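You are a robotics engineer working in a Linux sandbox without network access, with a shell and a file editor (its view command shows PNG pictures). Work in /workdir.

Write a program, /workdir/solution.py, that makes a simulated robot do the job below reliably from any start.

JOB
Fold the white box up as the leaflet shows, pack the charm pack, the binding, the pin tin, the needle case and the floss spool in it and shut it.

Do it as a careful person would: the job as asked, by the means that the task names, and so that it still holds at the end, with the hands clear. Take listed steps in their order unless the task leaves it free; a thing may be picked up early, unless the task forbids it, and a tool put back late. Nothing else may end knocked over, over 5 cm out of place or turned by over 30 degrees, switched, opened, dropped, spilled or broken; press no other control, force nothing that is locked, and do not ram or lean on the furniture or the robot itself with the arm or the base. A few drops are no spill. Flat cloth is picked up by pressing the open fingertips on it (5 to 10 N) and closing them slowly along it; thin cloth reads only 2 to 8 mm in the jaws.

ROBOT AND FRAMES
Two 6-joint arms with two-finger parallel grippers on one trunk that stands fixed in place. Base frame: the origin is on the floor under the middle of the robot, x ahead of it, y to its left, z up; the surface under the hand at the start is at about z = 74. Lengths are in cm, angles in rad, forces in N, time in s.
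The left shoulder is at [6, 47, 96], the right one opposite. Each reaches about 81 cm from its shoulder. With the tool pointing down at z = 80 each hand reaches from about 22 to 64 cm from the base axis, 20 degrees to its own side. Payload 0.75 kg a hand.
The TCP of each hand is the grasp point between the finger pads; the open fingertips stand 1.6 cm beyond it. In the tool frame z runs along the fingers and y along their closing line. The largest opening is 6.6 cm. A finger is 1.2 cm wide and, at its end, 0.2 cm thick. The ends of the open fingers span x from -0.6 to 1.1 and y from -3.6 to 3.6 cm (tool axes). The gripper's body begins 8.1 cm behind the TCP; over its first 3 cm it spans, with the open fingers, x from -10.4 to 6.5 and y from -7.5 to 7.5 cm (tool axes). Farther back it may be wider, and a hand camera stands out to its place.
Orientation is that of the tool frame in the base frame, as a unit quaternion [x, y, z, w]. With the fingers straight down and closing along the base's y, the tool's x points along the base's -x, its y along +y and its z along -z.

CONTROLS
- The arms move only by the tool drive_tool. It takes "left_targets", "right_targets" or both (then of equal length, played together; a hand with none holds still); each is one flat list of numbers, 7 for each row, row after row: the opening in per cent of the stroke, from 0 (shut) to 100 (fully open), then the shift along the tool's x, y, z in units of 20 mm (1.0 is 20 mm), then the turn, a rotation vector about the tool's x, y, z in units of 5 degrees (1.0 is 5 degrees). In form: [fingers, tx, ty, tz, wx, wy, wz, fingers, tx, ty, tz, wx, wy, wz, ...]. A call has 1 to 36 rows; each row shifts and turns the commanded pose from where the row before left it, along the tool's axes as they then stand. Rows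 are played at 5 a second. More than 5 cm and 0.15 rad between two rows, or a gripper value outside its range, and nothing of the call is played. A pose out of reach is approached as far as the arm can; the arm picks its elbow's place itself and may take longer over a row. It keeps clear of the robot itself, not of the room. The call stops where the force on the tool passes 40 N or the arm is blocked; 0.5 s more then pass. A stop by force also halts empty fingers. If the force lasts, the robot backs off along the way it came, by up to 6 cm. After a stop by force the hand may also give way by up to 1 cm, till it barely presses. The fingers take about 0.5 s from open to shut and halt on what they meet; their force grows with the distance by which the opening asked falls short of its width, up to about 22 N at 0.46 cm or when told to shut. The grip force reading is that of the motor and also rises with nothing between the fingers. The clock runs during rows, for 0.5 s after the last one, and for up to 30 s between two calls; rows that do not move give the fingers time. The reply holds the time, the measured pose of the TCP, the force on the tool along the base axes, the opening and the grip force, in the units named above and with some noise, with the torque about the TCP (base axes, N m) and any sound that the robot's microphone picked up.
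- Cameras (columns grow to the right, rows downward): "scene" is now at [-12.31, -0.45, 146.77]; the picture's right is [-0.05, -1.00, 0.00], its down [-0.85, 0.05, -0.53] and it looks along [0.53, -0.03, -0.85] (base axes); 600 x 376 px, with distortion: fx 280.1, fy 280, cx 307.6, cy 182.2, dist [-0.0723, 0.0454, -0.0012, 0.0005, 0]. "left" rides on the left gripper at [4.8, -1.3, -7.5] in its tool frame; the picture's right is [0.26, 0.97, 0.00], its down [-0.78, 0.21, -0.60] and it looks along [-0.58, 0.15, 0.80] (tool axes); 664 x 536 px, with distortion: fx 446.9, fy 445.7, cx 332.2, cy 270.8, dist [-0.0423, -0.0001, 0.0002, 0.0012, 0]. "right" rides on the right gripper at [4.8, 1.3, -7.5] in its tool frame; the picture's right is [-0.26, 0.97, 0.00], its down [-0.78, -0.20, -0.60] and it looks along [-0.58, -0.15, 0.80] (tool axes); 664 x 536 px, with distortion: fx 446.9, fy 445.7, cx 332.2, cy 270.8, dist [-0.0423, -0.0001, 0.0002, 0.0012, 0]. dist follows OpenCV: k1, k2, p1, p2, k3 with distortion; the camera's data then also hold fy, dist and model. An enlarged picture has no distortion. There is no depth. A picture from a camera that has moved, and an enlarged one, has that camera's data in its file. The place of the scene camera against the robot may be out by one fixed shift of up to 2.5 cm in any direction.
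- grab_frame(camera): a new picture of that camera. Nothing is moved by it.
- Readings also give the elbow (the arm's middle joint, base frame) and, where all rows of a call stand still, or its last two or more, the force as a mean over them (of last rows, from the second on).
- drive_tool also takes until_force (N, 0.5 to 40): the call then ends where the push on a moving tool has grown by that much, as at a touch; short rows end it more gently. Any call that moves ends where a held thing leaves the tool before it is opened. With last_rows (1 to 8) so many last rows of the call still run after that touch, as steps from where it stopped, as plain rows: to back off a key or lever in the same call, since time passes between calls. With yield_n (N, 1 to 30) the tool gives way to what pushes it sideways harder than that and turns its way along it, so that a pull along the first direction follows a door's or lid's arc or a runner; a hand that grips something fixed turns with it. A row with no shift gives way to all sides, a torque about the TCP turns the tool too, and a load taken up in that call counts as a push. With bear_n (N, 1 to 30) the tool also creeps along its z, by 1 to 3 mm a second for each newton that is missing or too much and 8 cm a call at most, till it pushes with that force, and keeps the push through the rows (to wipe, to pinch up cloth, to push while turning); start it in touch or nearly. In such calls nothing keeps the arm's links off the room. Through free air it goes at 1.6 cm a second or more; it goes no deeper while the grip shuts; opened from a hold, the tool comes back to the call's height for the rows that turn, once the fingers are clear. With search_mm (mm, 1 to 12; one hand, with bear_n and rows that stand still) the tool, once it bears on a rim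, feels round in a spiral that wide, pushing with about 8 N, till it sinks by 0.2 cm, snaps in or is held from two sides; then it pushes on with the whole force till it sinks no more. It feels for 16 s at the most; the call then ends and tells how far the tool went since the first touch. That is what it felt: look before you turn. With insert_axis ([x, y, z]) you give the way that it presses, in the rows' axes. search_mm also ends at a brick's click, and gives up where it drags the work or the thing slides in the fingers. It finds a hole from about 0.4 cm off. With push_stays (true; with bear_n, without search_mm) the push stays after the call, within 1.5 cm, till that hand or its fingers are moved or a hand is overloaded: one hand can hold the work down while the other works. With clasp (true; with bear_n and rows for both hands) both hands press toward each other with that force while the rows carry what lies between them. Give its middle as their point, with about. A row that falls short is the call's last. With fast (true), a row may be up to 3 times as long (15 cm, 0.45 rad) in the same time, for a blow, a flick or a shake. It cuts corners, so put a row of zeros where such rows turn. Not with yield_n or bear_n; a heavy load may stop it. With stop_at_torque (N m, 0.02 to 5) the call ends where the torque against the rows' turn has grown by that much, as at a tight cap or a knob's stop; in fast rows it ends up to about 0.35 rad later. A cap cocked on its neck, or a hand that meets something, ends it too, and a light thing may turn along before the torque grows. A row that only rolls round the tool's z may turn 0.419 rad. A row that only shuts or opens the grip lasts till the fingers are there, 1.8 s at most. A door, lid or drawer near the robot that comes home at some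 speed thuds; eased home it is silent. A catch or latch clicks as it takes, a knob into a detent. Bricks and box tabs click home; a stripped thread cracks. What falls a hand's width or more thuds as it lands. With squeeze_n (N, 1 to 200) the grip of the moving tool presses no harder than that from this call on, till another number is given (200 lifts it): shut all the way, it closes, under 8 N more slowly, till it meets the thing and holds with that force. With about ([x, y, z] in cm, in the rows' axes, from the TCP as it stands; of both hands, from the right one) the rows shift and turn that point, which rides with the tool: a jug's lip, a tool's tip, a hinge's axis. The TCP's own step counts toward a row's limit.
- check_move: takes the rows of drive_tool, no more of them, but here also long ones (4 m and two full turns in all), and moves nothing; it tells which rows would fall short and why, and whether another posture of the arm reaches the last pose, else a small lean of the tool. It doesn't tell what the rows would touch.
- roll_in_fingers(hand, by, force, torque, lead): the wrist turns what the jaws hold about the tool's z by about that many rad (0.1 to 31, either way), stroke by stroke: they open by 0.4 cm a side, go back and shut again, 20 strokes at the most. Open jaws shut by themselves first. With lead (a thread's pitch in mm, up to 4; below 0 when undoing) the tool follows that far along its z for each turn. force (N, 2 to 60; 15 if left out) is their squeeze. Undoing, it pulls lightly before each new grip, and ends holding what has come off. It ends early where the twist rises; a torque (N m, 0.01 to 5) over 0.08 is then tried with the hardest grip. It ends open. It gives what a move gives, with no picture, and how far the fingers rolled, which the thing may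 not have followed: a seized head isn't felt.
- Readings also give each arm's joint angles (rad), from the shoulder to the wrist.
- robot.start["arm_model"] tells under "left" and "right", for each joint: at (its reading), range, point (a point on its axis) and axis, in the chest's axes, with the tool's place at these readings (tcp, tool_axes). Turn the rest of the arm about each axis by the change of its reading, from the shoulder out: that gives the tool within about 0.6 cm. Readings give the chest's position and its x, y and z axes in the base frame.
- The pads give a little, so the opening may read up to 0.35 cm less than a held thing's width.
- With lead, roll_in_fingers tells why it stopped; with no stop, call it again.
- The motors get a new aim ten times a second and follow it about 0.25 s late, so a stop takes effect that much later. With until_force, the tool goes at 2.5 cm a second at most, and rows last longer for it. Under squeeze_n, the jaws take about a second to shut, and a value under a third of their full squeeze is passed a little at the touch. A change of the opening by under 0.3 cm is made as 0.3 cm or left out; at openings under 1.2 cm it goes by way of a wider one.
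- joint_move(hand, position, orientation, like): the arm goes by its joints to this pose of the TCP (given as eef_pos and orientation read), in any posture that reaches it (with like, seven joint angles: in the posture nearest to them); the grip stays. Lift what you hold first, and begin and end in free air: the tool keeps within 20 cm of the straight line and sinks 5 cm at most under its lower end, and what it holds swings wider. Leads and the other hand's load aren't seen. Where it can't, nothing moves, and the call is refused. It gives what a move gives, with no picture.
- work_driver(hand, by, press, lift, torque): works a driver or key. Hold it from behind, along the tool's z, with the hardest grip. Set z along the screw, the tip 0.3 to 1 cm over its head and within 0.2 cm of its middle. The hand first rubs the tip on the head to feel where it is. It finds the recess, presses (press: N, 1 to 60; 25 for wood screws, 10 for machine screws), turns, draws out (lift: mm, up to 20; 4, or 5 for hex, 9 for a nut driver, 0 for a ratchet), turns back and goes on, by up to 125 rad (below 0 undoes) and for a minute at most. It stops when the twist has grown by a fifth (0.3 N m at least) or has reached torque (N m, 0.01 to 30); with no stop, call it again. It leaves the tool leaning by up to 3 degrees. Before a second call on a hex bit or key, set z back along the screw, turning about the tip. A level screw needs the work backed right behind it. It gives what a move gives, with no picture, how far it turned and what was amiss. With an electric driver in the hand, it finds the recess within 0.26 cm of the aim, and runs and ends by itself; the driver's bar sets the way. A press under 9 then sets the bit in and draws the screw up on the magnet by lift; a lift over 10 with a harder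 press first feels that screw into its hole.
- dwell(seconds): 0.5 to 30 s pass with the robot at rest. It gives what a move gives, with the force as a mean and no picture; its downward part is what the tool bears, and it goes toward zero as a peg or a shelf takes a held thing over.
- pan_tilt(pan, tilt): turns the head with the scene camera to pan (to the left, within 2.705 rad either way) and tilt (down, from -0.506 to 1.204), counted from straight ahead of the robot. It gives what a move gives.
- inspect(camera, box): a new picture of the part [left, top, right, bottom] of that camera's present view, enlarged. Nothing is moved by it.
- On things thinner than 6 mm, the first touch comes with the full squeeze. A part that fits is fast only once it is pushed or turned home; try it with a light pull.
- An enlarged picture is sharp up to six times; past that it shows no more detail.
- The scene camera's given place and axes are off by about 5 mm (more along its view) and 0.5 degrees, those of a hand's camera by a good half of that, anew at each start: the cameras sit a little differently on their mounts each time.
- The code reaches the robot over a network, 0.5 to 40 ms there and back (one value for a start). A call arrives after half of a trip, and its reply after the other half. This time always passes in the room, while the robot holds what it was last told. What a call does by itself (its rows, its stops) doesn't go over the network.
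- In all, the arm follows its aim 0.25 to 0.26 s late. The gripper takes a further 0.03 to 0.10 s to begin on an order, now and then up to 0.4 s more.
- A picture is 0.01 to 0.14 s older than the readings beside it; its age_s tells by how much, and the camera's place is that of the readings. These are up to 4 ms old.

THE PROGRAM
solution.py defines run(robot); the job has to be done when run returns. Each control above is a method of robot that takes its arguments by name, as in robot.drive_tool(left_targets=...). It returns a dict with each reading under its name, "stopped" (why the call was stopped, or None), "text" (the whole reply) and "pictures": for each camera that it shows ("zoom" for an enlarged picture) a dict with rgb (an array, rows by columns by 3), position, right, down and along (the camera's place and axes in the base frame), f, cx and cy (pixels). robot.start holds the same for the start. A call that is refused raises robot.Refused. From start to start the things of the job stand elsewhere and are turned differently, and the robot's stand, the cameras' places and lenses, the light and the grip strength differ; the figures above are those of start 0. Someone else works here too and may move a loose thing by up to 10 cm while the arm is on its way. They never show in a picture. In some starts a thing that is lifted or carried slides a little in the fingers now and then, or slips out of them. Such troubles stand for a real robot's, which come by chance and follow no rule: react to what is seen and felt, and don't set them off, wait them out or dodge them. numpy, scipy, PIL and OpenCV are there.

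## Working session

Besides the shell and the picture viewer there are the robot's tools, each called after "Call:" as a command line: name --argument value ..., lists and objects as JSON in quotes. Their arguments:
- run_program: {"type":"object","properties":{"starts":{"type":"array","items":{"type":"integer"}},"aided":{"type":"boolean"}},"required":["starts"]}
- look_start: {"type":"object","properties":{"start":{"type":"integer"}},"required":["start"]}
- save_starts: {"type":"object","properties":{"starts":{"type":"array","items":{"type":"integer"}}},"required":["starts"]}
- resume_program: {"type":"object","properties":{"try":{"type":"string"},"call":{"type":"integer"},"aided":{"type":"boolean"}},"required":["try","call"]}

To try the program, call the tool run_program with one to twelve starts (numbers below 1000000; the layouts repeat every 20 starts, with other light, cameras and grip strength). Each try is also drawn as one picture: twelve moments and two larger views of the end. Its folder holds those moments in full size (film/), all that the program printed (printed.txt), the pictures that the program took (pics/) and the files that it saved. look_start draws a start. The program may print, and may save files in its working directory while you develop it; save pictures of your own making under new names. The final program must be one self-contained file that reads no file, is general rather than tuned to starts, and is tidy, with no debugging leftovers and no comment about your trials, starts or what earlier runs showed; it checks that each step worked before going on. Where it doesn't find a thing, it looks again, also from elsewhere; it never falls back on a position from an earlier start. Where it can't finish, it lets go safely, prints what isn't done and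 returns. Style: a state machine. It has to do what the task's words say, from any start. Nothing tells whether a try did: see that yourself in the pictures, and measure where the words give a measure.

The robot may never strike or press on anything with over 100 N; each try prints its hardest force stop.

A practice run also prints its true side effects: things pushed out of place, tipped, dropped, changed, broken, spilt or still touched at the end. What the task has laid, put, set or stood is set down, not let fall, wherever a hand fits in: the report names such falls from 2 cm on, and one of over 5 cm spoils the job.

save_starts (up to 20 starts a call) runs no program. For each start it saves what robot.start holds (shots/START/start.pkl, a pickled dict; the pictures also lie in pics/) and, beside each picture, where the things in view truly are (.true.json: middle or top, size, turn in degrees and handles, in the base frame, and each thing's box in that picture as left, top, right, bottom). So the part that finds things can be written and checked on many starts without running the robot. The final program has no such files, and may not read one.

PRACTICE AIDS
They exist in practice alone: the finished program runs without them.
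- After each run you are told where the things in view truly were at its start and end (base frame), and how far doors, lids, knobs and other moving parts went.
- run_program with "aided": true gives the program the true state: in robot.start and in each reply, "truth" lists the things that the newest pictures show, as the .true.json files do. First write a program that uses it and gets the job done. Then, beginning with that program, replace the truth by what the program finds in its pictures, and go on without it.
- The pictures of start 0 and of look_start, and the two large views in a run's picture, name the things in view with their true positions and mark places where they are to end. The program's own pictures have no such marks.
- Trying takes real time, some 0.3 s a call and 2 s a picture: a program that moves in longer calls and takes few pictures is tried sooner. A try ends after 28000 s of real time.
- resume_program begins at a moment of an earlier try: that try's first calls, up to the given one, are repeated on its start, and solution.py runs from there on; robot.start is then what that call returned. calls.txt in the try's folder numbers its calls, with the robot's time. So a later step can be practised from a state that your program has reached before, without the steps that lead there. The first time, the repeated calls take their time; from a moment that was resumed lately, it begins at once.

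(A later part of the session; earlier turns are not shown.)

```bash
cd /workdir; cat lib3.py; echo ------; cat fold.py; echo ------; cat solution.py
```

```text
import numpy as np, pickle
from scipy.spatial.transform import Rotation as Rot
from kin import Arm, IDX
from lib import rot, meas, DOWN, tool, SHORT, CAL
import lib2
from lib2 import KJ, UP, rv, rl, straddle
PLAY=np.radians([0.25,0.55,0.46,0.2,0.13,0.32])
class Hand:
    """Poses are those of the point between the fingertips, in the frame of the box."""
    def __init__(s,rig,name,am,dq):
        s.rig=rig; s.n=name; s.arm=Arm(am); s.dq=np.radians(dq)
        s.side=np.zeros(6); s.g=s.w; s.aim=None; s.sync()
    @property
    def q(s): return np.array(s.rig.last[s.n+'_joint angles'])[IDX]
    @property
    def w(s): return s.rig.last[s.n+'_gripper_width']
    @property
    def F(s): return s.rig.Rb.T@np.array(s.rig.last[s.n+'_contact_force'])
    def moved(s,p,R,q,d):
        p0,R0=s.arm.fk(q); p1,R1=s.arm.fk(q+d); return p+p1-p0,R1@R0.T@R
    def world(s):
        p,R=s.moved(*meas(s.rig.last,s.n),s.q,s.dq); return p+1.6*R[:,2],R
    def pose(s):
        b=s.rig; p,R=s.world(); return b.Rb.T@(p-b.c),b.Rb.T@R
    def sync(s):
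        s.cmd=s.moved(*meas(s.rig.last,s.n),s.q,PLAY*s.side); p,R=s.world(); s.goal=(p,R,np.zeros(6))
        s.qg,_=s.arm.ik(p-1.6*R[:,2],R,s.q+s.dq)
    def rows(s,way,step,turn):
        b=s.rig; out=[]; miss=False
        for w in way:
            w=tuple(w)+(None,)*(5-len(w)); s.aim=w
            p1,R1=b.c+b.Rb@np.array(w[0],float),b.Rb@w[1]; f1=np.zeros(6)
            if w[3] is not None:
                f1=np.r_[b.Rb@w[3],b.Rb@np.cross((0*UP if w[4] is None else np.array(w[4])-w[0])+1.6*w[1][:,2],w[3])]
            if w[2] is not None: s.g=w[2]
            p0,R0,f0=s.goal; r=rl(R0.T@R1)
            swing=np.cross(R0[:,2],R1[:,2]); swing*=np.arctan2(np.linalg.norm(swing),R0[:,2]@R1[:,2])/max(np.linalg.norm(swing),1e-9)
            twist=rl((rv(swing)@R0).T@R1)[2]
            turned=lambda t:rv(swing*t)@R0@rv([0,0,twist*t])
            if abs(twist)>0.3:
                q=s.qg
                for t in np.linspace(0,1,7)[1:]: R=turned(t); q,e=s.arm.ik(p0+(p1-p0)*t-1.6*R[:,2],R,q)
                if abs(q[5])>np.pi: twist-=np.sign(twist)*2*np.pi
            n=int(max(1,np.ceil(np.linalg.norm(p1-p0)/step-1e-6),np.ceil(np.hypot(np.linalg.norm(swing),twist)/turn-1e-6)))
            for t in np.arange(1,n+1)/n:
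                R=turned(t); p=p0+(p1-p0)*t-1.6*R[:,2]
                q,e=s.arm.ik(p,R,s.qg)
                if (e>0.1 or abs(q[5])>3.08) and not miss: miss=True; print('IK miss',s.n,p.round(1),round(e,2),q.round(2))
                s.side=np.clip(s.side+(q-s.qg)/np.radians(0.12),-1,1); s.qg=q
                p,R=s.moved(p,R,q,-s.dq+PLAY*s.side+s.arm.jac(q).T@(f0+(f1-f0)*t)/KJ)
                pc,Rc=s.cmd; d=rl(Rc.T@R); m=int(max(1,np.ceil(np.linalg.norm(p-pc)/4.9),np.ceil(np.linalg.norm(d)/0.148)))
                for i in range(m): out.append(np.r_[np.clip(s.g/6.6*100,0,100),(Rc@rv(d*i/m)).T@(p-pc)/m/2,np.degrees(d/m)/5])
                s.cmd=(p,R)
            s.goal=(p1,R1,f1)
        return out
    def go(s,way,tag=None,step=2.5,turn=0.11,free=False,**kw):
        if not isinstance(way,list): way=[way]
        rows=s.rows(way,step,turn)
        for i in range(0,len(rows),36):
            r=s.rig.call('drive_tool',**{s.n+'_targets':[float(x) for x in np.ravel(rows[i:i+36])]},**kw)
            if r['stopped']:
                print('   STOP',r['stopped'][:90]); s.side[:]=0; s.sync(); break
        if free: s.sync()
        if tag is not None: s.tell(tag)
        return r
    def fly(s,way,tag=None,step=3.2,**kw): return s.go(way,tag,step=step,free=True,**kw)
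    def err(s):
        p,R=s.pose(); return np.r_[np.array(s.aim[0])-p,rl(s.aim[1]@R.T)]
    def settle(s,way,tag=None,n=2,tol=0.15,**kw):
        s.fly(way,**kw)
        for i in range(n):
            e=s.err()
            if np.abs(e[:3]).max()<tol and np.abs(e[3:]).max()<tol/10: break
            s.fly(s.aim)
        if tag is not None: s.tell(tag)
    tell=lib2.Hand.tell
class Rig(lib2.Rig):
    def __init__(s,robot,start=0,resume=False):
        if resume: robot.start=robot.dwell(seconds=0.5)
        s.r=robot; s.last=robot.start; s.n=int(resume); s.ang={}; s.T={}
        am=pickle.load(open(f'/workdir/shots/{start}/start.pkl','rb'))['arm_model']
        s.c,s.Rb=np.array([43.08,22.2,74.]),rot('z',-6.2)
        s.L,s.R=[Hand(s,h,am[h],CAL[start][h]) for h in ('left','right')]
        s.take(robot.start); s.old=dict(s.ang)
        if resume: s.n=resume+1
------
from lib3 import *
def cosd(a): return np.cos(np.radians(a))
def sind(a): return np.sin(np.radians(a))
U,V=np.array([1.,0,0]),np.array([0,1.,0])
class Straddle:
    """One fingertip pins the card inside a crease, the other one works the panel outside it."""
    def __init__(s,H,out,flip): s.H=H; s.out=np.array(out,float); s.flip=flip; s.lean=0; s.trim=0
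    def tip(s):
        p,R=s.H.pose(); return p-s.flip*R[:,1]*s.H.w/2
    def at(s,tip,lean,w): return straddle(tip,s.out,lean,w,s.flip)
    def work(s,lean,w,g,N,tag=None,bias=2,n=None,**kw):
        H=s.H; tip=s.tip(); l0,w0=s.lean,H.w
        n=n or int(max(1,np.ceil(abs(lean-l0)/5.5),np.ceil(abs(w-w0)/0.45)))
        H.go([s.at(tip,l0+(lean-l0)*t,w0+(w-w0)*t)+(g if abs(g-w0)<1.0 else w0+(g-w0)*t,-(N+s.trim*(N>0))*UP-bias*s.out,tip) for t in np.arange(1,n+1)/n],tag,**kw)
        s.lean=lean
        if N>0: s.trim=np.clip(s.trim+0.5*(N+3-H.F[2]),-7,4)
def gap_for(th,d,lean):
    """Opening at which the outer fingertip holds the panel at angle th."""
    n=np.array([sind(th),-cosd(th)])
    return (0.15-n@[-d,0.15])/(n@[cosd(lean),sind(lean)])-0.3
def stroke(b,H,hinge,out,flip,W,th0,last,N=14,S=6,hold=12,v=True):
    hinge=np.array(hinge,float); out=np.array(out,float); A=Straddle(H,out,flip)
    t=(lambda x:x) if v else (lambda x:None)
    first=th0<6
    if th0<12: N,S=N+5,11
    d=0.3 if first else min(W-0.6,6.0-W*cosd(th0)); A.lean=l0=-2.5 if first else -1
    w0=min(6.6,d+W*cosd(th0)+0.6)
    tip=hinge-d*out
    H.fly(A.at(tip+7*UP,l0,w0)+(w0,),squeeze_n=S)
    H.settle(A.at(tip+1.2*UP,l0,w0))
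    H.go([A.at(tip-0.1*UP,l0,w0),A.at(tip-0.1*UP,l0,w0)+(w0,-5*UP,tip)],step=0.5)
    start=A.tip(); d=(hinge-start)@out
    A.work(l0,w0,w0,N,bias=0)
    wc=d+W*cosd(th0)-0.15
    A.work(l0,wc,wc-0.6,N,t('close'),n=3)
    top=45 if th0<55 else 32
    wend=max(0.5,gap_for(last,d,min(top,38)))
    if th0<30: A.work(top,H.w-(0.1 if first else 0.5),H.w-0.95,N,t('roll'))
    else:
        for l in (top/3,top*2/3,min(top,38)):
            A.work(l,max(wend,H.w-0.7),max(wend,H.w-0.95),N,t(f'roll{l:.0f}'))
        for i in range(7):
            w=H.w; A.work(A.lean,max(wend,w-0.6),max(wend,w-0.9),N,t('squeeze'),squeeze_n=10)
            if not b.last['stopped'] and (H.w>w-0.2 or H.w<wend+0.2): break
        if H.w<wend+0.4: b.call('dwell',seconds=hold); H.tell(f'held {wend:.2f}')
    A.work(A.lean-8,min(6.6,H.w+2),min(6.6,H.w+2.2),N*0.7,bias=0,squeeze_n=200)
    A.work(3,6.6,6.6,N*0.6,bias=0)
    A.work(3,6.6,6.6,0,bias=0)
    tip=A.tip(); H.fly([A.at(tip+0.8*UP,3,6.6),A.at(tip+7.5*UP,3,6.6)])
    print('   d',d.round(2),'drift',(tip-start).round(2),end=' '); b.rebox()
def pin(b,H,p,R,N=15,w=6.6):
    p=np.array(p,float)
    H.fly((p+6*UP,R,w),squeeze_n=200); H.fly((p+1.2*UP,R)); H.go([(p+0.1*UP,R),(p+0.1*UP,R,w,-5*UP)],step=0.5)
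    H.go((H.pose()[0],R,w,-N*UP))
def unpin(b,H):
    p,R=H.pose(); H.fly([(p,R),(p+0.8*UP,R),(p+7*UP,R)])
def frame(y,pref):
    y=np.array(y,float); y/=np.linalg.norm(y); z=np.array(pref,float); z=z-(z@y)*y; z/=np.linalg.norm(z)
    return np.array([np.cross(y,z),y,z]).T
def shift(b,H,c,yaw,s=1,ths=80):
    R=tool(90); p=np.array([s*(9.15+3.0*cosd(ths)),0,2.0])
    H.fly((p+6*UP,R,5),squeeze_n=200); H.settle((p,R,5)); H.go([(p,R,2),(p,R,0),(p,R,0),(p,R,0)])
    b.rebox(); p,R=H.pose()
    Q=b.Rb.T@rot('z',yaw); p1=b.Rb.T@(np.r_[c,74]-b.c)+Q@p
    H.go([(p+(p1-p)*t,rv(rl(Q)*t)@R,0) for t in np.linspace(0,1,8)[1:]])
    p,R=H.pose()
    H.fly([(p,R,2),(p,R,5),(p,R,5),(p+6*UP,R,5)]); b.rebox()
def approach(b,H,p,near=52):
    d=(b.c+b.Rb@p-H.arm.pt[0])*[1,1,0]; n=np.linalg.norm(d)
    return b.Rb.T@d/n*np.tan(np.arcsin(np.clip((n-near)/21.6,0,0.7)))-UP
def ear_pose(b,H,s,e,ths,th,flip,r=4.6,h=3.0,w=0):
    a=s*U*cosd(ths)+UP*sind(ths); n0=s*U*sind(ths)-UP*cosd(ths)
    d=e*V*cosd(th)-n0*sind(th); n=n0*cosd(th)+e*V*sind(th)
    p=np.array([s*9.15,e*9.3,0.15])+h*a+r*d; R=frame(n,approach(b,H,p)+(0.4*d if flip>0 else 0))
    if (R[:,0]@d)*flip>0: R=R@rot('z',180)
    return p,R,w
def ear(b,H,s,e,flip,last=150,hold=5):
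    ths=min(b.ang['Rs' if s>0 else 'Ls']+4,84); th0=b.ang[('R' if s>0 else 'L')+('B' if e>0 else 'F')]
    p,R,w=ear_pose(b,H,s,e,ths,th0,flip,w=3.0)
    H.fly((p+5*UP,R,w),squeeze_n=200); H.settle((p,R,w))
    H.go([(p,R,w) for w in (1,0,0,0)])
    h=3.0+(H.pose()[0]-p)[2]
    P=lambda th,w=0:ear_pose(b,H,s,e,ths,th,flip,h=h,w=w)
    H.go([P(th) for th in np.linspace(th0,last,31)[1:]],'ear')
    b.call('dwell',seconds=hold)
    H.go([P(th) for th in np.linspace(last,90,12)[1:]])
    p,R,w=P(90,3.0); H.fly([(p,R,w),(p,R,w),(p,R,w),(p+5*UP,R,w)]); b.rebox()
def both(b,lw,rw,tag=None,**kw):
    rows=[H.rows(w,2.5,0.11) for H,w in ((b.L,lw),(b.R,rw))]; n=max(map(len,rows))
    rows=[r+[np.r_[r[-1][0],np.zeros(6)]]*(n-len(r)) for r in rows]
    r=b.call('drive_tool',left_targets=[float(x) for x in np.ravel(rows[0])],right_targets=[float(x) for x in np.ravel(rows[1])],**kw)
    if r['stopped']: print('   STOP',r['stopped'][:90])
    if tag: b.L.tell(tag); b.R.tell(tag)
def ray(a): return np.array([0,-cosd(a),sind(a)])
def chain(a,h,r,off=0.15):
    """Point on the outer face of the inner wall, r from its crease, with the front wall at a and the two top creases at h in all."""
    return np.array([0,-9.66,0.15])+4.79*ray(a)+0.67*ray(a+h/2)+r*ray(a+h)+off*ray(a+h-90)
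def far_at(tip,lean,w):
    """Pose with the far fingertip at tip, the hand leaning back toward -v."""
    y=np.array([0,cosd(lean),sind(lean)]); return np.array(tip)-y*w/2,frame(y,[0,sind(lean),-cosd(lean)]),w
def near_at(tip,lean,w=6.6):
    p,R,w=far_at(tip,lean,w); return p+R[:,1]*w,R,w
def lift_flap(b,H,last=80):
    l=5; E=lambda a,h:chain(a,h,4.48,0)
    p=E(0,0)-0.7*V
    H.fly(near_at(p+6*UP,l),squeeze_n=200); H.settle(near_at(p+1.0*UP,l))
    p[2]=0.1; tip=lambda:H.pose()[0]-H.pose()[1][:,1]*H.w/2
    H.go([near_at(p,l),near_at(p,l)+(-4*UP,p)],step=0.5); p[2]=tip()[2]
    H.go([near_at(p+d*V,l)+(-n*UP+f*V,p) for d,f,n in ((0.2,2,3),(0.45,3,3),(0.65,6,3),(0.7,7,8),(0.7,7,12))])
    o=tip()-E(0,0); o[0]=0
    for part in ([(0,0,7,8),(0,4,7,10),(0,10,7,13),(0,20,6,17),(0,30,5,21),(2,40,4,25)],[(5,50,3,28)]+[(a,62,2,30) for a in (12,20,30,40,50,60,70,last)]):
        H.go([near_at(E(a,h)+o,l)+(f*V,E(a,h)) for a,h,f,l in part],'lift')
    b.call('dwell',seconds=5)
    p=tip()
    H.fly([near_at(p+[0,-2,2],30),near_at(p+[0,-6,3],30),near_at(p+[0,-14,5],30)],'off')
def drag(b,H,d):
    p,R=H.pose(); H.go([(p+np.array(d)*t,R,None,-10*UP+5*np.array(d)/np.linalg.norm(d)) for t in np.linspace(0,1,8)[1:]])
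    H.go((H.pose()[0],R,None,-16*UP),'drag'); b.rebox()
def roll_in(b,H,a0,h0,r=3.2):
    def P(a,h,w=6.6,back=0):
        tip=chain(a,h,r,0.15+back)-0.3*ray(a+h)*0-V*0.35*np.clip((170-a-h)/60,0,1)
        l=np.interp(h,[90,165],[28,0])
        if h>=90: w=min(6.6,(tip[1]+9.83+np.interp(h,[90,110],[1.5,0]))/cosd(l))
        return far_at(tip,l,w)
    p,R,w=P(a0,h0,4,2.0)
    H.fly((p+5*UP,R,w),squeeze_n=200); H.settle((p,R,w))
    H.go([P(a0+(86-a0)*t,h0+(max(h0,60)-h0)*t,4+2.6*t) for t in np.linspace(0,1,8)],'up')
    for hs in (range(65,91,5),range(95,121,5),range(125,151,5),range(155,181,5)):
        H.go([P(np.interp(h,[90,130],[87,90]),h) for h in hs],'roll')
    p,R,w=P(90,180); H.go([(p,R,0)]*5,'squeeze'); b.look()
    p,R=H.pose(); H.fly([(p,R,3)]*3+[(p+7*UP,R,3)],'off')
------
import sys; sys.path.insert(0,'/workdir')
from fold import *
def run(robot):
    b=Rig(robot,resume=123); L,R=b.L,b.R; b.look(); b.rebox()
    L.fly(((6,0,11),tool(90)))
    shift(b,L,(37,19.5),-5)
    Rp=tool(90,30,90)
    L.fly(((-9,-5,12),tool(-90))); R.fly(((0,-35,16),Rp))
    pin(b,R,(6,-17.6,0),Rp,14,0)
    ear(b,L,-1,-1,1,146)
    if b.ang['LF']<30: return
    L.fly(((4,2,12),tool(90)))
    unpin(b,R); pin(b,R,(-4,-17.6,0),Rp,14,0)
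    ear(b,L,1,-1,-1,146)
    L.fly(((6,0,11),tool(90))); unpin(b,R); R.fly(((0,-30,14),tool(0,20,90)))
    pin(b,L,(0,6,0),tool(90,15,-90),16); b.look(); b.rebox()
    print('MARK',b.n)
    lift_flap(b,R)
    if b.ang['Fw']<30: return
    drag(b,L,b.Rb.T@(np.array([34,12.5,74])-b.c)); b.look()
    print('MARK',b.n)
    roll_in(b,R,b.ang['Fw'],b.ang['Wt']+b.ang['Iw']); b.look(); b.rebox()
```

```bash
cd /workdir; echo -----; cat lib.py; echo ----; cat kin.py; echo ----; tail -60 runs/028_start0/printed.txt
```

```text
-----
import numpy as np, pickle, json, time
from scipy.spatial.transform import Rotation as Rot, Slerp

DOWN = np.array([[-1,0,0],[0,1,0],[0,0,-1.]])
def rot(axis, deg):
    if isinstance(axis,str): axis={'x':[1,0,0],'y':[0,1,0],'z':[0,0,1]}[axis]
    a=np.array(axis,float); return Rot.from_rotvec(a/np.linalg.norm(a)*np.radians(deg)).as_matrix()
def meas(r,h):
    return np.array(r[h+'_eef_pos'],float), Rot.from_quat(r[h+'_orientation']).as_matrix()
class Bot:
    def __init__(s, robot):
        s.r = robot; s.last = robot.start; s.log=[]
        s.cmd = {h:meas(robot.start,h) for h in ('left','right')}
        s.g={h:min(100,robot.start[h+'_gripper_width']/6.6*100) for h in ('left','right')}
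    def note(s,tag,r):
        s.log.append((tag,{k:v for k,v in r.items() if k not in('pictures',)},{h:s.cmd[h] for h in s.cmd}))
        if 'left_eef_pos' in r: s.last=r
    def save(s): pickle.dump(s.log,open('log.pkl','wb'))
    def rows(s,h,way,step=3.0,turn=0.12):
        out=[]
        for w in way:
            p,R=np.array(w[0],float),w[1]
            if len(w)>2 and w[2] is not None: g1=w[2]
            else: g1=s.g[h]
            p0,R0 = s.cmd[h]
            rv = Rot.from_matrix(R0.T@R).as_rotvec()
            n = int(max(1,np.ceil(np.linalg.norm(p-p0)/step-1e-6),np.ceil(np.linalg.norm(rv)/turn-1e-6)))
            Rc=R0
            for i in range(n):
                out.append([float(x) for x in [g1]+list(Rc.T@(p-p0)/n/2)+list(np.degrees(rv/n)/5)])
                Rc = Rc@Rot.from_rotvec(rv/n).as_matrix()
            s.cmd[h]=(p,R); s.g[h]=g1
        return out
    def path(s,h,way,step=3.0,turn=0.12,tag='',quiet=False,**kw):
        rows=s.rows(h,way,step,turn)
        for i in range(0,len(rows),36):
            r = s.r.drive_tool(**{h+'_targets':sum(rows[i:i+36],[])},**kw)
            s.note(tag,r)
            if r['stopped']:
                s.cmd[h]=meas(r,h); break
        if not quiet: s.show(h,tag,r)
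        return r
    def show(s,h,tag,r):
        p,R=meas(r,h)
        print(f"{tag} {h[0]} t={r['t']} cmd={np.round(s.cmd[h][0],2)} err={np.round(p-s.cmd[h][0],2)} rerr={np.round(np.degrees(Rot.from_matrix(R@s.cmd[h][1].T).as_rotvec()),1)} F={r[h+'_contact_force']} w={r[h+'_gripper_width']} {r['stopped'] or ''}")
    def go(s,h,p,R=None,g=None,**kw):
        return s.path(h,[(p,s.cmd[h][1] if R is None else R,g)],**kw)
    def pic(s,cam,tag=''):
        r=s.r.grab_frame(camera=cam); s.note('pic '+cam+' '+tag,r); return r
    def zoom(s,cam,box,tag=''):
        r=s.r.inspect(camera=cam,box=[int(x) for x in box]); s.note('zoom '+cam+' '+tag,r); return r
    def zoom_at(s,cam,pic,P,w):
        d=np.array(P)-pic['position']; z=d@pic['along']
        x,y=d@pic['right']/z,d@pic['down']/z
        r2=x*x+y*y; k=1+pic['dist'][0]*r2+pic['dist'][1]*r2*r2
        cx,cy=pic['cx']+pic['f']*x*k,pic['cy']+pic['f']*y*k
        H,W=pic['rgb'].shape[:2]
        hw=w/2/z*pic['f']; hh=hw*H/W
        return s.zoom(cam,[max(0,cx-hw),max(0,cy-hh),min(W,cx+hw),min(H,cy+hh)])
def tool(yaw=0,tilt=0,toward=0):
    """yaw: turn about the vertical; tilt: fingers lean so that they point toward azimuth 'toward'."""
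    ax=[np.sin(np.radians(toward)),-np.cos(np.radians(toward)),0]
    return rot(ax,tilt)@rot('z',yaw)@DOWN
from kin import Arm, IDX
CAL={0:{'left':[0.94,1.25,-1.42,-2.98,1.52,2.69],'right':[1.37,0.34,-0.09,-3.24,-2.11,1.01]}}
SHORT={'left side':'Ls','right side':'Rs','front wall':'Fw','wall top':'Wt','inner wall':'Iw','back wall':'Bw','left front ear':'LF','right front ear':'RF','left back ear':'LB','right back ear':'RB','lid':'Lid','lid flap':'Tk','left lid wing':'LW','right lid wing':'RW'}
class Dev(Bot):
    """Works in true coordinates of the fingertip point (tool z + 1.6), in the frame of the box."""
    def __init__(s,robot,start=0,box=None):
        super().__init__(robot)
        am=pickle.load(open(f'/workdir/shots/{start}/start.pkl','rb'))['arm_model']
        s.arm={h:Arm(am[h]) for h in ('left','right')}
        s.dq={h:np.radians(CAL[start][h]) for h in s.arm}
        s.q={h:np.array(robot.start[h+'_joint angles'])[IDX] for h in s.arm}
        s.c,s.Rb=np.array([43.08,22.2,74.]),rot('z',-6.2)
        s.ang={}
    def tips(s,h,r=None):
        r=r or s.last; p,R=meas(r,h); q=np.array(r[h+'_joint angles'])[IDX]; A=s.arm[h]
        p0,R0=A.fk(q); p1,R1=A.fk(q+s.dq[h]); Rt=R1@R0.T@R
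        return s.Rb.T@(p+p1-p0+1.6*Rt[:,2]-s.c), s.Rb.T@Rt
    def conv(s,h,p,R):
        R=s.Rb@R; p=s.c+s.Rb@np.array(p,float)-1.6*R[:,2]; A=s.arm[h]
        q,e=A.ik(p,R,np.array(s.last[h+'_joint angles'])[IDX])
        if e>0.1: print('IK miss',h,p.round(1),round(e,2))
        p0,R0=A.fk(q); p1,R1=A.fk(q-s.dq[h])
        return p+p1-p0,R1@R0.T@R
    def mv(s,h,way,tag='',step=2.0,say=True,**kw):
        if not isinstance(way,list): way=[way]
        r=s.path(h,[s.conv(h,w[0],w[1])+tuple(w[2:]) for w in way],step=step,tag=tag,quiet=True,**kw)
        if say: s.tell(h,tag,r,way[-1][0])
        return r
    def settle(s,h,p,R,g=None,n=2,tag='',axes=(1,1,1),**kw):
        p=np.array(p,float); off=np.zeros(3)
        s.mv(h,(p,R,g),say=False,**kw)
        for i in range(n):
            e=(p-s.tips(h)[0])*axes
            if np.abs(e).max()<0.08: break
            off+=e; s.mv(h,(p+off,R,g),say=False)
        s.tell(h,tag,s.last,p); return off
    def tell(s,h,tag,r,aim=None):
        p,R=s.tips(h,r); F=s.Rb.T@np.array(r[h+'_contact_force'])
        snd=[l for l in r['text'].split('\n') if 'sound' in l or 'heard' in l]
        print(f"[{len(s.log)}] {tag} {h[0]} aim={np.round(aim,1) if aim is not None else ''} tip={np.round(p,2)} F={np.round(F).astype(int)} w={r[h+'_gripper_width']} {(r['stopped'] or '')[:60]} {snd or ''} | {s.truth(r)}")
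    def truth(s,r):
        out=''
        for t in r.get('truth') or []:
            n=t['name'][10:]
            if t['name']=='white box':
                d=s.Rb.T@(np.array(t['centre'])-s.c); s.tb=t
                dy=t['yaw']-np.degrees(np.arctan2(s.Rb[1,0],s.Rb[0,0]))
                if np.abs(d-[0,0,0.1]).max()>0.15 or abs(dy)>0.7 or t['tilt']: out+=f"box{np.round(d,1)} yaw{dy:.0f} tilt{t['tilt']} "
            elif t['name'].startswith('white box') and n in SHORT:
                s.ang[SHORT[n]]=t['now']
                if abs(t['now'])>0.5: out+=f"{SHORT[n]}={t['now']:.0f} "
        return out
    def rebox(s,r=None):
        r=r or s.last; T={t['name']:t for t in r['truth']}; t=T['white box']
        yaw=t['yaw']
        for n,k in (('front wall',180),('back wall',0),('left side',90),('right side',-90)):
            if 'white box '+n in T:
                d=np.array(T['white box '+n]['pivot'])-t['centre']
                y=np.degrees(np.arctan2(d[1],d[0]))-90-k; y=(y+180)%360-180
                yaw=0.5*(yaw+y) if abs(yaw-y)<2 else y; break
        s.c,s.Rb=np.r_[t['centre'][:2],74.],rot('z',yaw)
        print('box',s.c,round(yaw,1))
def hand_on(H,out,phi,w,d=0.0,z=0.0,flip=1):
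    """Pose of the tip centre when the inner fingertip is d inside hinge point H; out = outward unit vector; phi = inward lean."""
    out=np.array(out,float); up=np.array([0,0,1.]); a=np.radians(phi)
    y=out*np.cos(a)+up*np.sin(a); zt=out*np.sin(a)-up*np.cos(a)
    p=np.array(H,float)-d*out+z*up+y*w/2
    y=y*flip
    return p,np.array([np.cross(y,zt),y,zt]).T
def still(b,h,g,n=1,tag='',say=True,**kw):
    b.g[h]=g
    r=b.r.drive_tool(**{h+'_targets':[g,0,0,0,0,0,0]*n},**kw); b.note(tag,r)
    if say: b.tell(h,tag,r)
    return r
def raw(b,h,rows,tag='',say=True,**kw):
    r=b.r.drive_tool(**{h+'_targets':[float(x) for row in rows for x in row]},**kw); b.note(tag,r); b.g[h]=rows[-1][0]
    b.cmd[h]=meas(r,h)
    if say: b.tell(h,tag,r)
    return r
----
import numpy as np, pickle
from scipy.spatial.transform import Rotation as Rot
IDX=[0,1,3,4,5,6]
def rv(a,t):
    K=np.array([[0,-a[2],a[1]],[a[2],0,-a[0]],[-a[1],a[0],0]]); return np.eye(3)+np.sin(t)*K+(1-np.cos(t))*K@K
class Arm:
    def __init__(s,m,chest=(0,0,96)):
        s.q0=np.array(m['at'])[IDX]; s.pt=np.array(m['point'])[IDX]+chest; s.ax=np.array(m['axis'])[IDX]; s.ax/=np.linalg.norm(s.ax,axis=1)[:,None]
        s.rng=np.array(m['range'])[IDX]; s.roll=s.rng[5].copy(); s.rng[5]=[-9,9]; s.tcp=np.array(m['tcp'])+chest; s.R=Rot.from_matrix(np.array(m['tool_axes']).T).as_matrix()
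    def fk(s,q,full=False):
        R=np.eye(3); t=np.zeros(3); pts=[];axs=[]
        for i in range(6):
            pts.append(R@s.pt[i]+t); axs.append(R@s.ax[i])
            Q=rv(s.ax[i],q[i]-s.q0[i]); t=t+R@(s.pt[i]-Q@s.pt[i]); R=R@Q
        p=R@s.tcp+t
        if full: return p,R@s.R,np.array(pts),np.array(axs)
        return p,R@s.R
    def jac(s,q):
        p,R,pts,axs=s.fk(q,True); return np.vstack([np.cross(axs,p-pts).T,axs.T])
    def ik(s,p,R,q=None,it=60):
        q=(s.q0 if q is None else q).copy()
        for _ in range(it):
            p0,R0=s.fk(q); e=np.r_[p-p0,20*Rot.from_matrix(R@R0.T).as_rotvec()]
            if np.linalg.norm(e)<1e-3: break
            J=s.jac(q); J[3:]*=20
            d=np.linalg.solve(J.T@J+0.5*np.eye(6),J.T@e); d*=min(1,0.3/np.abs(d).max())
            q=np.clip(q+d,s.rng[:,0],s.rng[:,1])
        return q,np.linalg.norm(e)
def arms(start=0):
    d=pickle.load(open(f'/workdir/shots/{start}/start.pkl','rb'))
    return {h:Arm(d['arm_model'][h]) for h in ('left','right')}
----
box [32.9 19.1] 3.4 Rs=83 Ls=83 LB=-1
box [33.3 19.2] 3.7 Rs=89 Ls=83 LB=-1 LF=-1
box [37.  19.4] -4.7 Rs=83 Ls=83 LB=-1 LF=-1
[144] ear l p=[-6.8 -5.6  3.5] e=[ 0.11 -0.11  0.07] [-0.4 -0.1 -0.3] F=[-2  7  3] w=0.23 | box[ 0.  -0.1  0.3] yaw-0 tilt1 Fw=-4 Ls=88 Wt=1 Iw=2 LF=147
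box [37.  19.3] -4.9 Rs=83 Fw=-2 Ls=84 Wt=1 LB=-1 Iw=1 LF=86
[157] ear l p=[ 6.8 -5.7  2.8] e=[-0.08 -0.24  0.06] [-0.3 -0.2 -0. ] F=[-9  5  3] w=0.23 | box[ 0.1 -0.1  0.3] yaw-0 tilt1 Rs=88 RF=146 Ls=84 LF=85
box [37.  19.2] -5.0 Rs=83 RF=85 Fw=-2 Ls=84 Wt=1 LB=-1 Iw=1 LF=85
box [37.  19.2] -4.9 Rs=83 RF=85 Fw=-1 Ls=84 Wt=1 LB=-1 LF=85
MARK 169
[176] lift r p=[ -1.5 -11.7   5.7] e=[-1.48  1.26  0.69] [2.1 0.9 0.1] F=[ 6 14 -4] w=6.6 | Rs=83 RF=85 Fw=-0 Ls=81 Wt=-0 Iw=0
IK miss right [36.7 15.5 85.8] 1.87 [1.05 1.22 0.16 0.22 1.22 1.11]
[177] lift r p=[-1.1 -2.3 11.3] e=[-1.07 -0.92  1.35] [1.7 0.2 0.5] F=[-3 -7  3] w=6.6 | 
IK miss right [36.2 15.6 87. ] 0.22 [1.06 1.22 0.14 0.22 1.25 1.13]
[179] off r p=[ -1.2 -18.2  16.7] e=[-0.13 -1.93  0.45] [0.  0.6 1.6] F=[ 6  9 -1] w=6.6 | 
```

```bash
cd /workdir; cat lib2.py; ls runs/028_start0 runs/028_start0/film runs/028_start0/pics | head -60; tail -20 runs/028_start0/calls.txt | cut -c1-200; ls v | tail -50
```

```text
import numpy as np, pickle
from scipy.spatial.transform import Rotation as Rot
from kin import Arm, IDX
from lib import rot, meas, DOWN, tool, SHORT, CAL
np.set_printoptions(suppress=True,linewidth=200)
KJ=np.array([43,265,227,10,37,10.4])*100
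UP=np.array([0,0,1.])
def rv(v): return Rot.from_rotvec(v).as_matrix()
def rl(R): return Rot.from_matrix(R).as_rotvec()
class Hand:
    """Poses are those of the point between the fingertips, in the frame of the box."""
    def __init__(s,rig,name,am,dq):
        s.rig=rig; s.n=name; s.arm=Arm(am); s.dq=np.radians(dq)
        s.cmd=meas(rig.last,name); s.g=rig.last[name+'_gripper_width']; s.off=np.zeros(6); s.aim=None
    @property
    def q(s): return np.array(s.rig.last[s.n+'_joint angles'])[IDX]
    @property
    def w(s): return s.rig.last[s.n+'_gripper_width']
    @property
    def F(s): return s.rig.Rb.T@np.array(s.rig.last[s.n+'_contact_force'])
    def pose(s):
        b=s.rig; p,R=meas(b.last,s.n); q=s.q
        p0,R0=s.arm.fk(q); p1,R1=s.arm.fk(q+s.dq); Rt=R1@R0.T@R
        return b.Rb.T@(p+p1-p0+1.6*Rt[:,2]-b.c), b.Rb.T@Rt
    def conv(s,p,R,push=None,at=None,q=None):
        b=s.rig; p=np.array(p,float)
        at=b.c+b.Rb@(p if at is None else np.array(at,float))
        R=b.Rb@R; p=b.c+b.Rb@p-1.6*R[:,2]; A=s.arm
        q,e=A.ik(p,R,s.q if q is None else q)
        if e>0.1: print('IK miss',s.n,p.round(1),round(e,2),q.round(2))
        d=-s.dq
        if push is not None:
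            f=b.Rb@np.array(push,float); d=d+A.jac(q).T@np.r_[f,np.cross(at-p,f)]/KJ
        p0,R0=A.fk(q); p1,R1=A.fk(q+d)
        p,R=p+p1-p0,R1@R0.T@R
        tip=p+1.6*R[:,2]+s.off[:3]; R=rv(s.off[3:])@R
        return tip-1.6*R[:,2],R,q
    def rows(s,way,step,turn):
        out=[]; q=None
        for w in way:
            w=tuple(w)+(None,)*(5-len(w)); p,R,q=s.conv(w[0],w[1],w[3],w[4],q)
            g0=s.g; g1=g0 if w[2] is None else w[2]; p0,R0=s.cmd; r=rl(R0.T@R)
            n=int(max(1,np.ceil(np.linalg.norm(p-p0)/step-1e-6),np.ceil(np.linalg.norm(r)/turn-1e-6)))
            for i in range(n):
                out.append(np.r_[np.clip(g1/6.6*100,0,100),(R0@rv(r*i/n)).T@(p-p0)/n/2,np.degrees(r/n)/5])
            s.cmd=(p,R); s.g=g1; s.aim=w
        return out
    def go(s,way,tag=None,step=2.5,turn=0.12,**kw):
        if not isinstance(way,list): way=[way]
        rows=s.rows(way,step,turn)
        for i in range(0,len(rows),36):
            r=s.rig.call('drive_tool',**{s.n+'_targets':[float(x) for x in np.ravel(rows[i:i+36])]},**kw)
            if r['stopped']:
                print('   STOP',r['stopped'][:90]); s.cmd=meas(r,s.n); break
        if tag is not None: s.tell(tag)
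        return r
    def err(s):
        p,R=s.pose(); return np.r_[np.array(s.aim[0])-p,rl(s.aim[1]@R.T)]
    def learn(s,mask=(1,1,1,1,1,1),gain=1.0):
        e=s.err()*mask*gain; Rb=s.rig.Rb
        s.off=np.clip(s.off+np.r_[Rb@e[:3],Rb@e[3:]],-np.r_[[1.5]*3,[.08]*3],np.r_[[1.5]*3,[.08]*3])
    def settle(s,way,tag=None,n=3,mask=(1,1,1,1,1,1),tol=0.1,**kw):
        s.go(way,**kw)
        for i in range(n):
            e=s.err()*mask
            if np.abs(e[:3]).max()<tol and np.abs(e[3:]).max()<tol/10: break
            s.learn(mask,0.8); s.go(s.aim)
        if tag is not None: s.tell(tag)
    def tell(s,tag):
        e=-s.err(); p,R=s.pose()
        print(f"[{s.rig.n}] {tag} {s.n[0]} p={np.round(p,1)} e={np.round(e[:3],2)} {np.round(np.degrees(e[3:]),1)} F={np.round(s.F).astype(int)} w={s.w} | {s.rig.truth()}")
class Rig:
    def __init__(s,robot,start=0,n=0):
        s.r=robot; s.last=robot.start; s.n=n; s.ang={}; s.T={}
        am=pickle.load(open(f'/workdir/shots/{start}/start.pkl','rb'))['arm_model']
        s.c,s.Rb=np.array([43.08,22.2,74.]),rot('z',-6.2)
        s.L,s.R=[Hand(s,h,am[h],CAL[start][h]) for h in ('left','right')]
        s.take(robot.start)
    def take(s,r):
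        if 'left_eef_pos' in r: s.last=r
        for t in r.get('truth') or []:
            s.T[t['name']]=t
            if t['name'][10:] in SHORT: s.ang[SHORT[t['name'][10:]]]=t['now']
        for l in r['text'].split('\n'):
            if any(k in l.lower() for k in ('sound','click','thud','crack')): print('   SOUND',l[:100])
    def call(s,f,**kw):
        r=getattr(s.r,f)(**kw); s.n+=1; s.take(r); return r
    def pic(s,cam): return s.call('grab_frame',camera=cam)['pictures'][cam]
    def look(s,w=45,at=(0,5,3)):
        pic=s.r.start['pictures']['scene'] if 'scene' in s.r.start.get('pictures',{}) else s.pic('scene')
        d=s.c+s.Rb@np.array(at,float)-pic['position']; z=d@pic['along']
        cx,cy=pic['cx']+pic['f']*(d@pic['right'])/z,pic['cy']+pic['f']*(d@pic['down'])/z
        hw=w/2/z*pic['f']; hh=hw*376/600
        return s.call('inspect',camera='scene',box=[int(max(0,cx-hw)),int(max(0,cy-hh)),int(cx+hw),int(cy+hh)])
    def boxpose(s):
        t=s.T['white box']; yaw=t['yaw']; ys=[]
        for a,b,k in (('left side','right side',0),('front wall','back wall',90)):
            if 'white box '+a in s.T and 'white box '+b in s.T:
                d=np.array(s.T['white box '+b]['pivot'])-s.T['white box '+a]['pivot']
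                ys.append((np.degrees(np.arctan2(d[1],d[0]))-k+180)%360-180)
        if ys and abs(np.mean(ys)-yaw)<1.5: yaw=np.mean(ys)
        return np.r_[t['centre'][:2],74.],yaw
    def truth(s):
        if 'white box' not in s.T: return ''
        t=s.T['white box']; c,yaw=s.boxpose(); d=s.Rb.T@(np.array(t['centre'])-s.c); out=''
        dy=yaw-np.degrees(np.arctan2(s.Rb[1,0],s.Rb[0,0]))
        if np.abs(d-[0,0,0.1]).max()>0.15 or abs(dy)>0.7 or t['tilt']: out+=f"box{np.round(d,1)} yaw{dy:.0f} tilt{t['tilt']} "
        old=getattr(s,'old',{}); s.old=dict(s.ang)
        return out+' '.join(f'{k}={v:.0f}' for k,v in s.ang.items() if abs(v-old.get(k,0))>0.6)
    def rebox(s):
        s.c,yaw=s.boxpose(); s.Rb=rot('z',yaw); print('box',s.c[:2],round(yaw,1),' '.join(f'{k}={v:.0f}' for k,v in s.ang.items() if abs(v)>0.5))
def straddle(tip,out,lean,w,flip):
    """Pose with the inner fingertip at 'tip', the outer one toward 'out', leaning inward by 'lean' degrees."""
    out=np.array(out,float); a=np.radians(lean)
    y=out*np.cos(a)+UP*np.sin(a); z=out*np.sin(a)-UP*np.cos(a)
    return np.array(tip,float)+y*w/2,np.array([np.cross(y*flip,z),y*flip,z]).T
runs/028_start0:
calls.txt
film
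film.png
pics
printed.txt
solution.py

runs/028_start0/film:
00_0s.png
01_18s.png
02_36s.png
03_66s.png
04_97s.png
05_122s.png
06_145s.png
07_173s.png
08_211s.png
09_251s.png
10_301s.png
11_323s.png

runs/028_start0/pics:
149_scene.json
149_scene.png
150_zoom.json
150_zoom.png
198_scene.json
198_scene.png
199_zoom.json
199_zoom.png
160 292.2 s drive_tool
161 295.8 s drive_tool
162 297.1 s drive_tool
163 300.6 s drive_tool
164 301.9 s drive_tool
165 302.8 s drive_tool
166 304.2 s drive_tool
167 304.9 s drive_tool
168 304.9 s grab_frame
169 304.9 s inspect
170 306.4 s drive_tool
171 307.4 s drive_tool
172 308.1 s drive_tool
173 308.8 s drive_tool
174 309.9 s drive_tool
175 311.4 s drive_tool
176 313.1 s drive_tool
177 315.5 s drive_tool
178 321.0 s dwell
179 323.1 s drive_tool
a.png
all0.png
all1.png
b.png
c.png
f0.png
f3.png
f6.png
```

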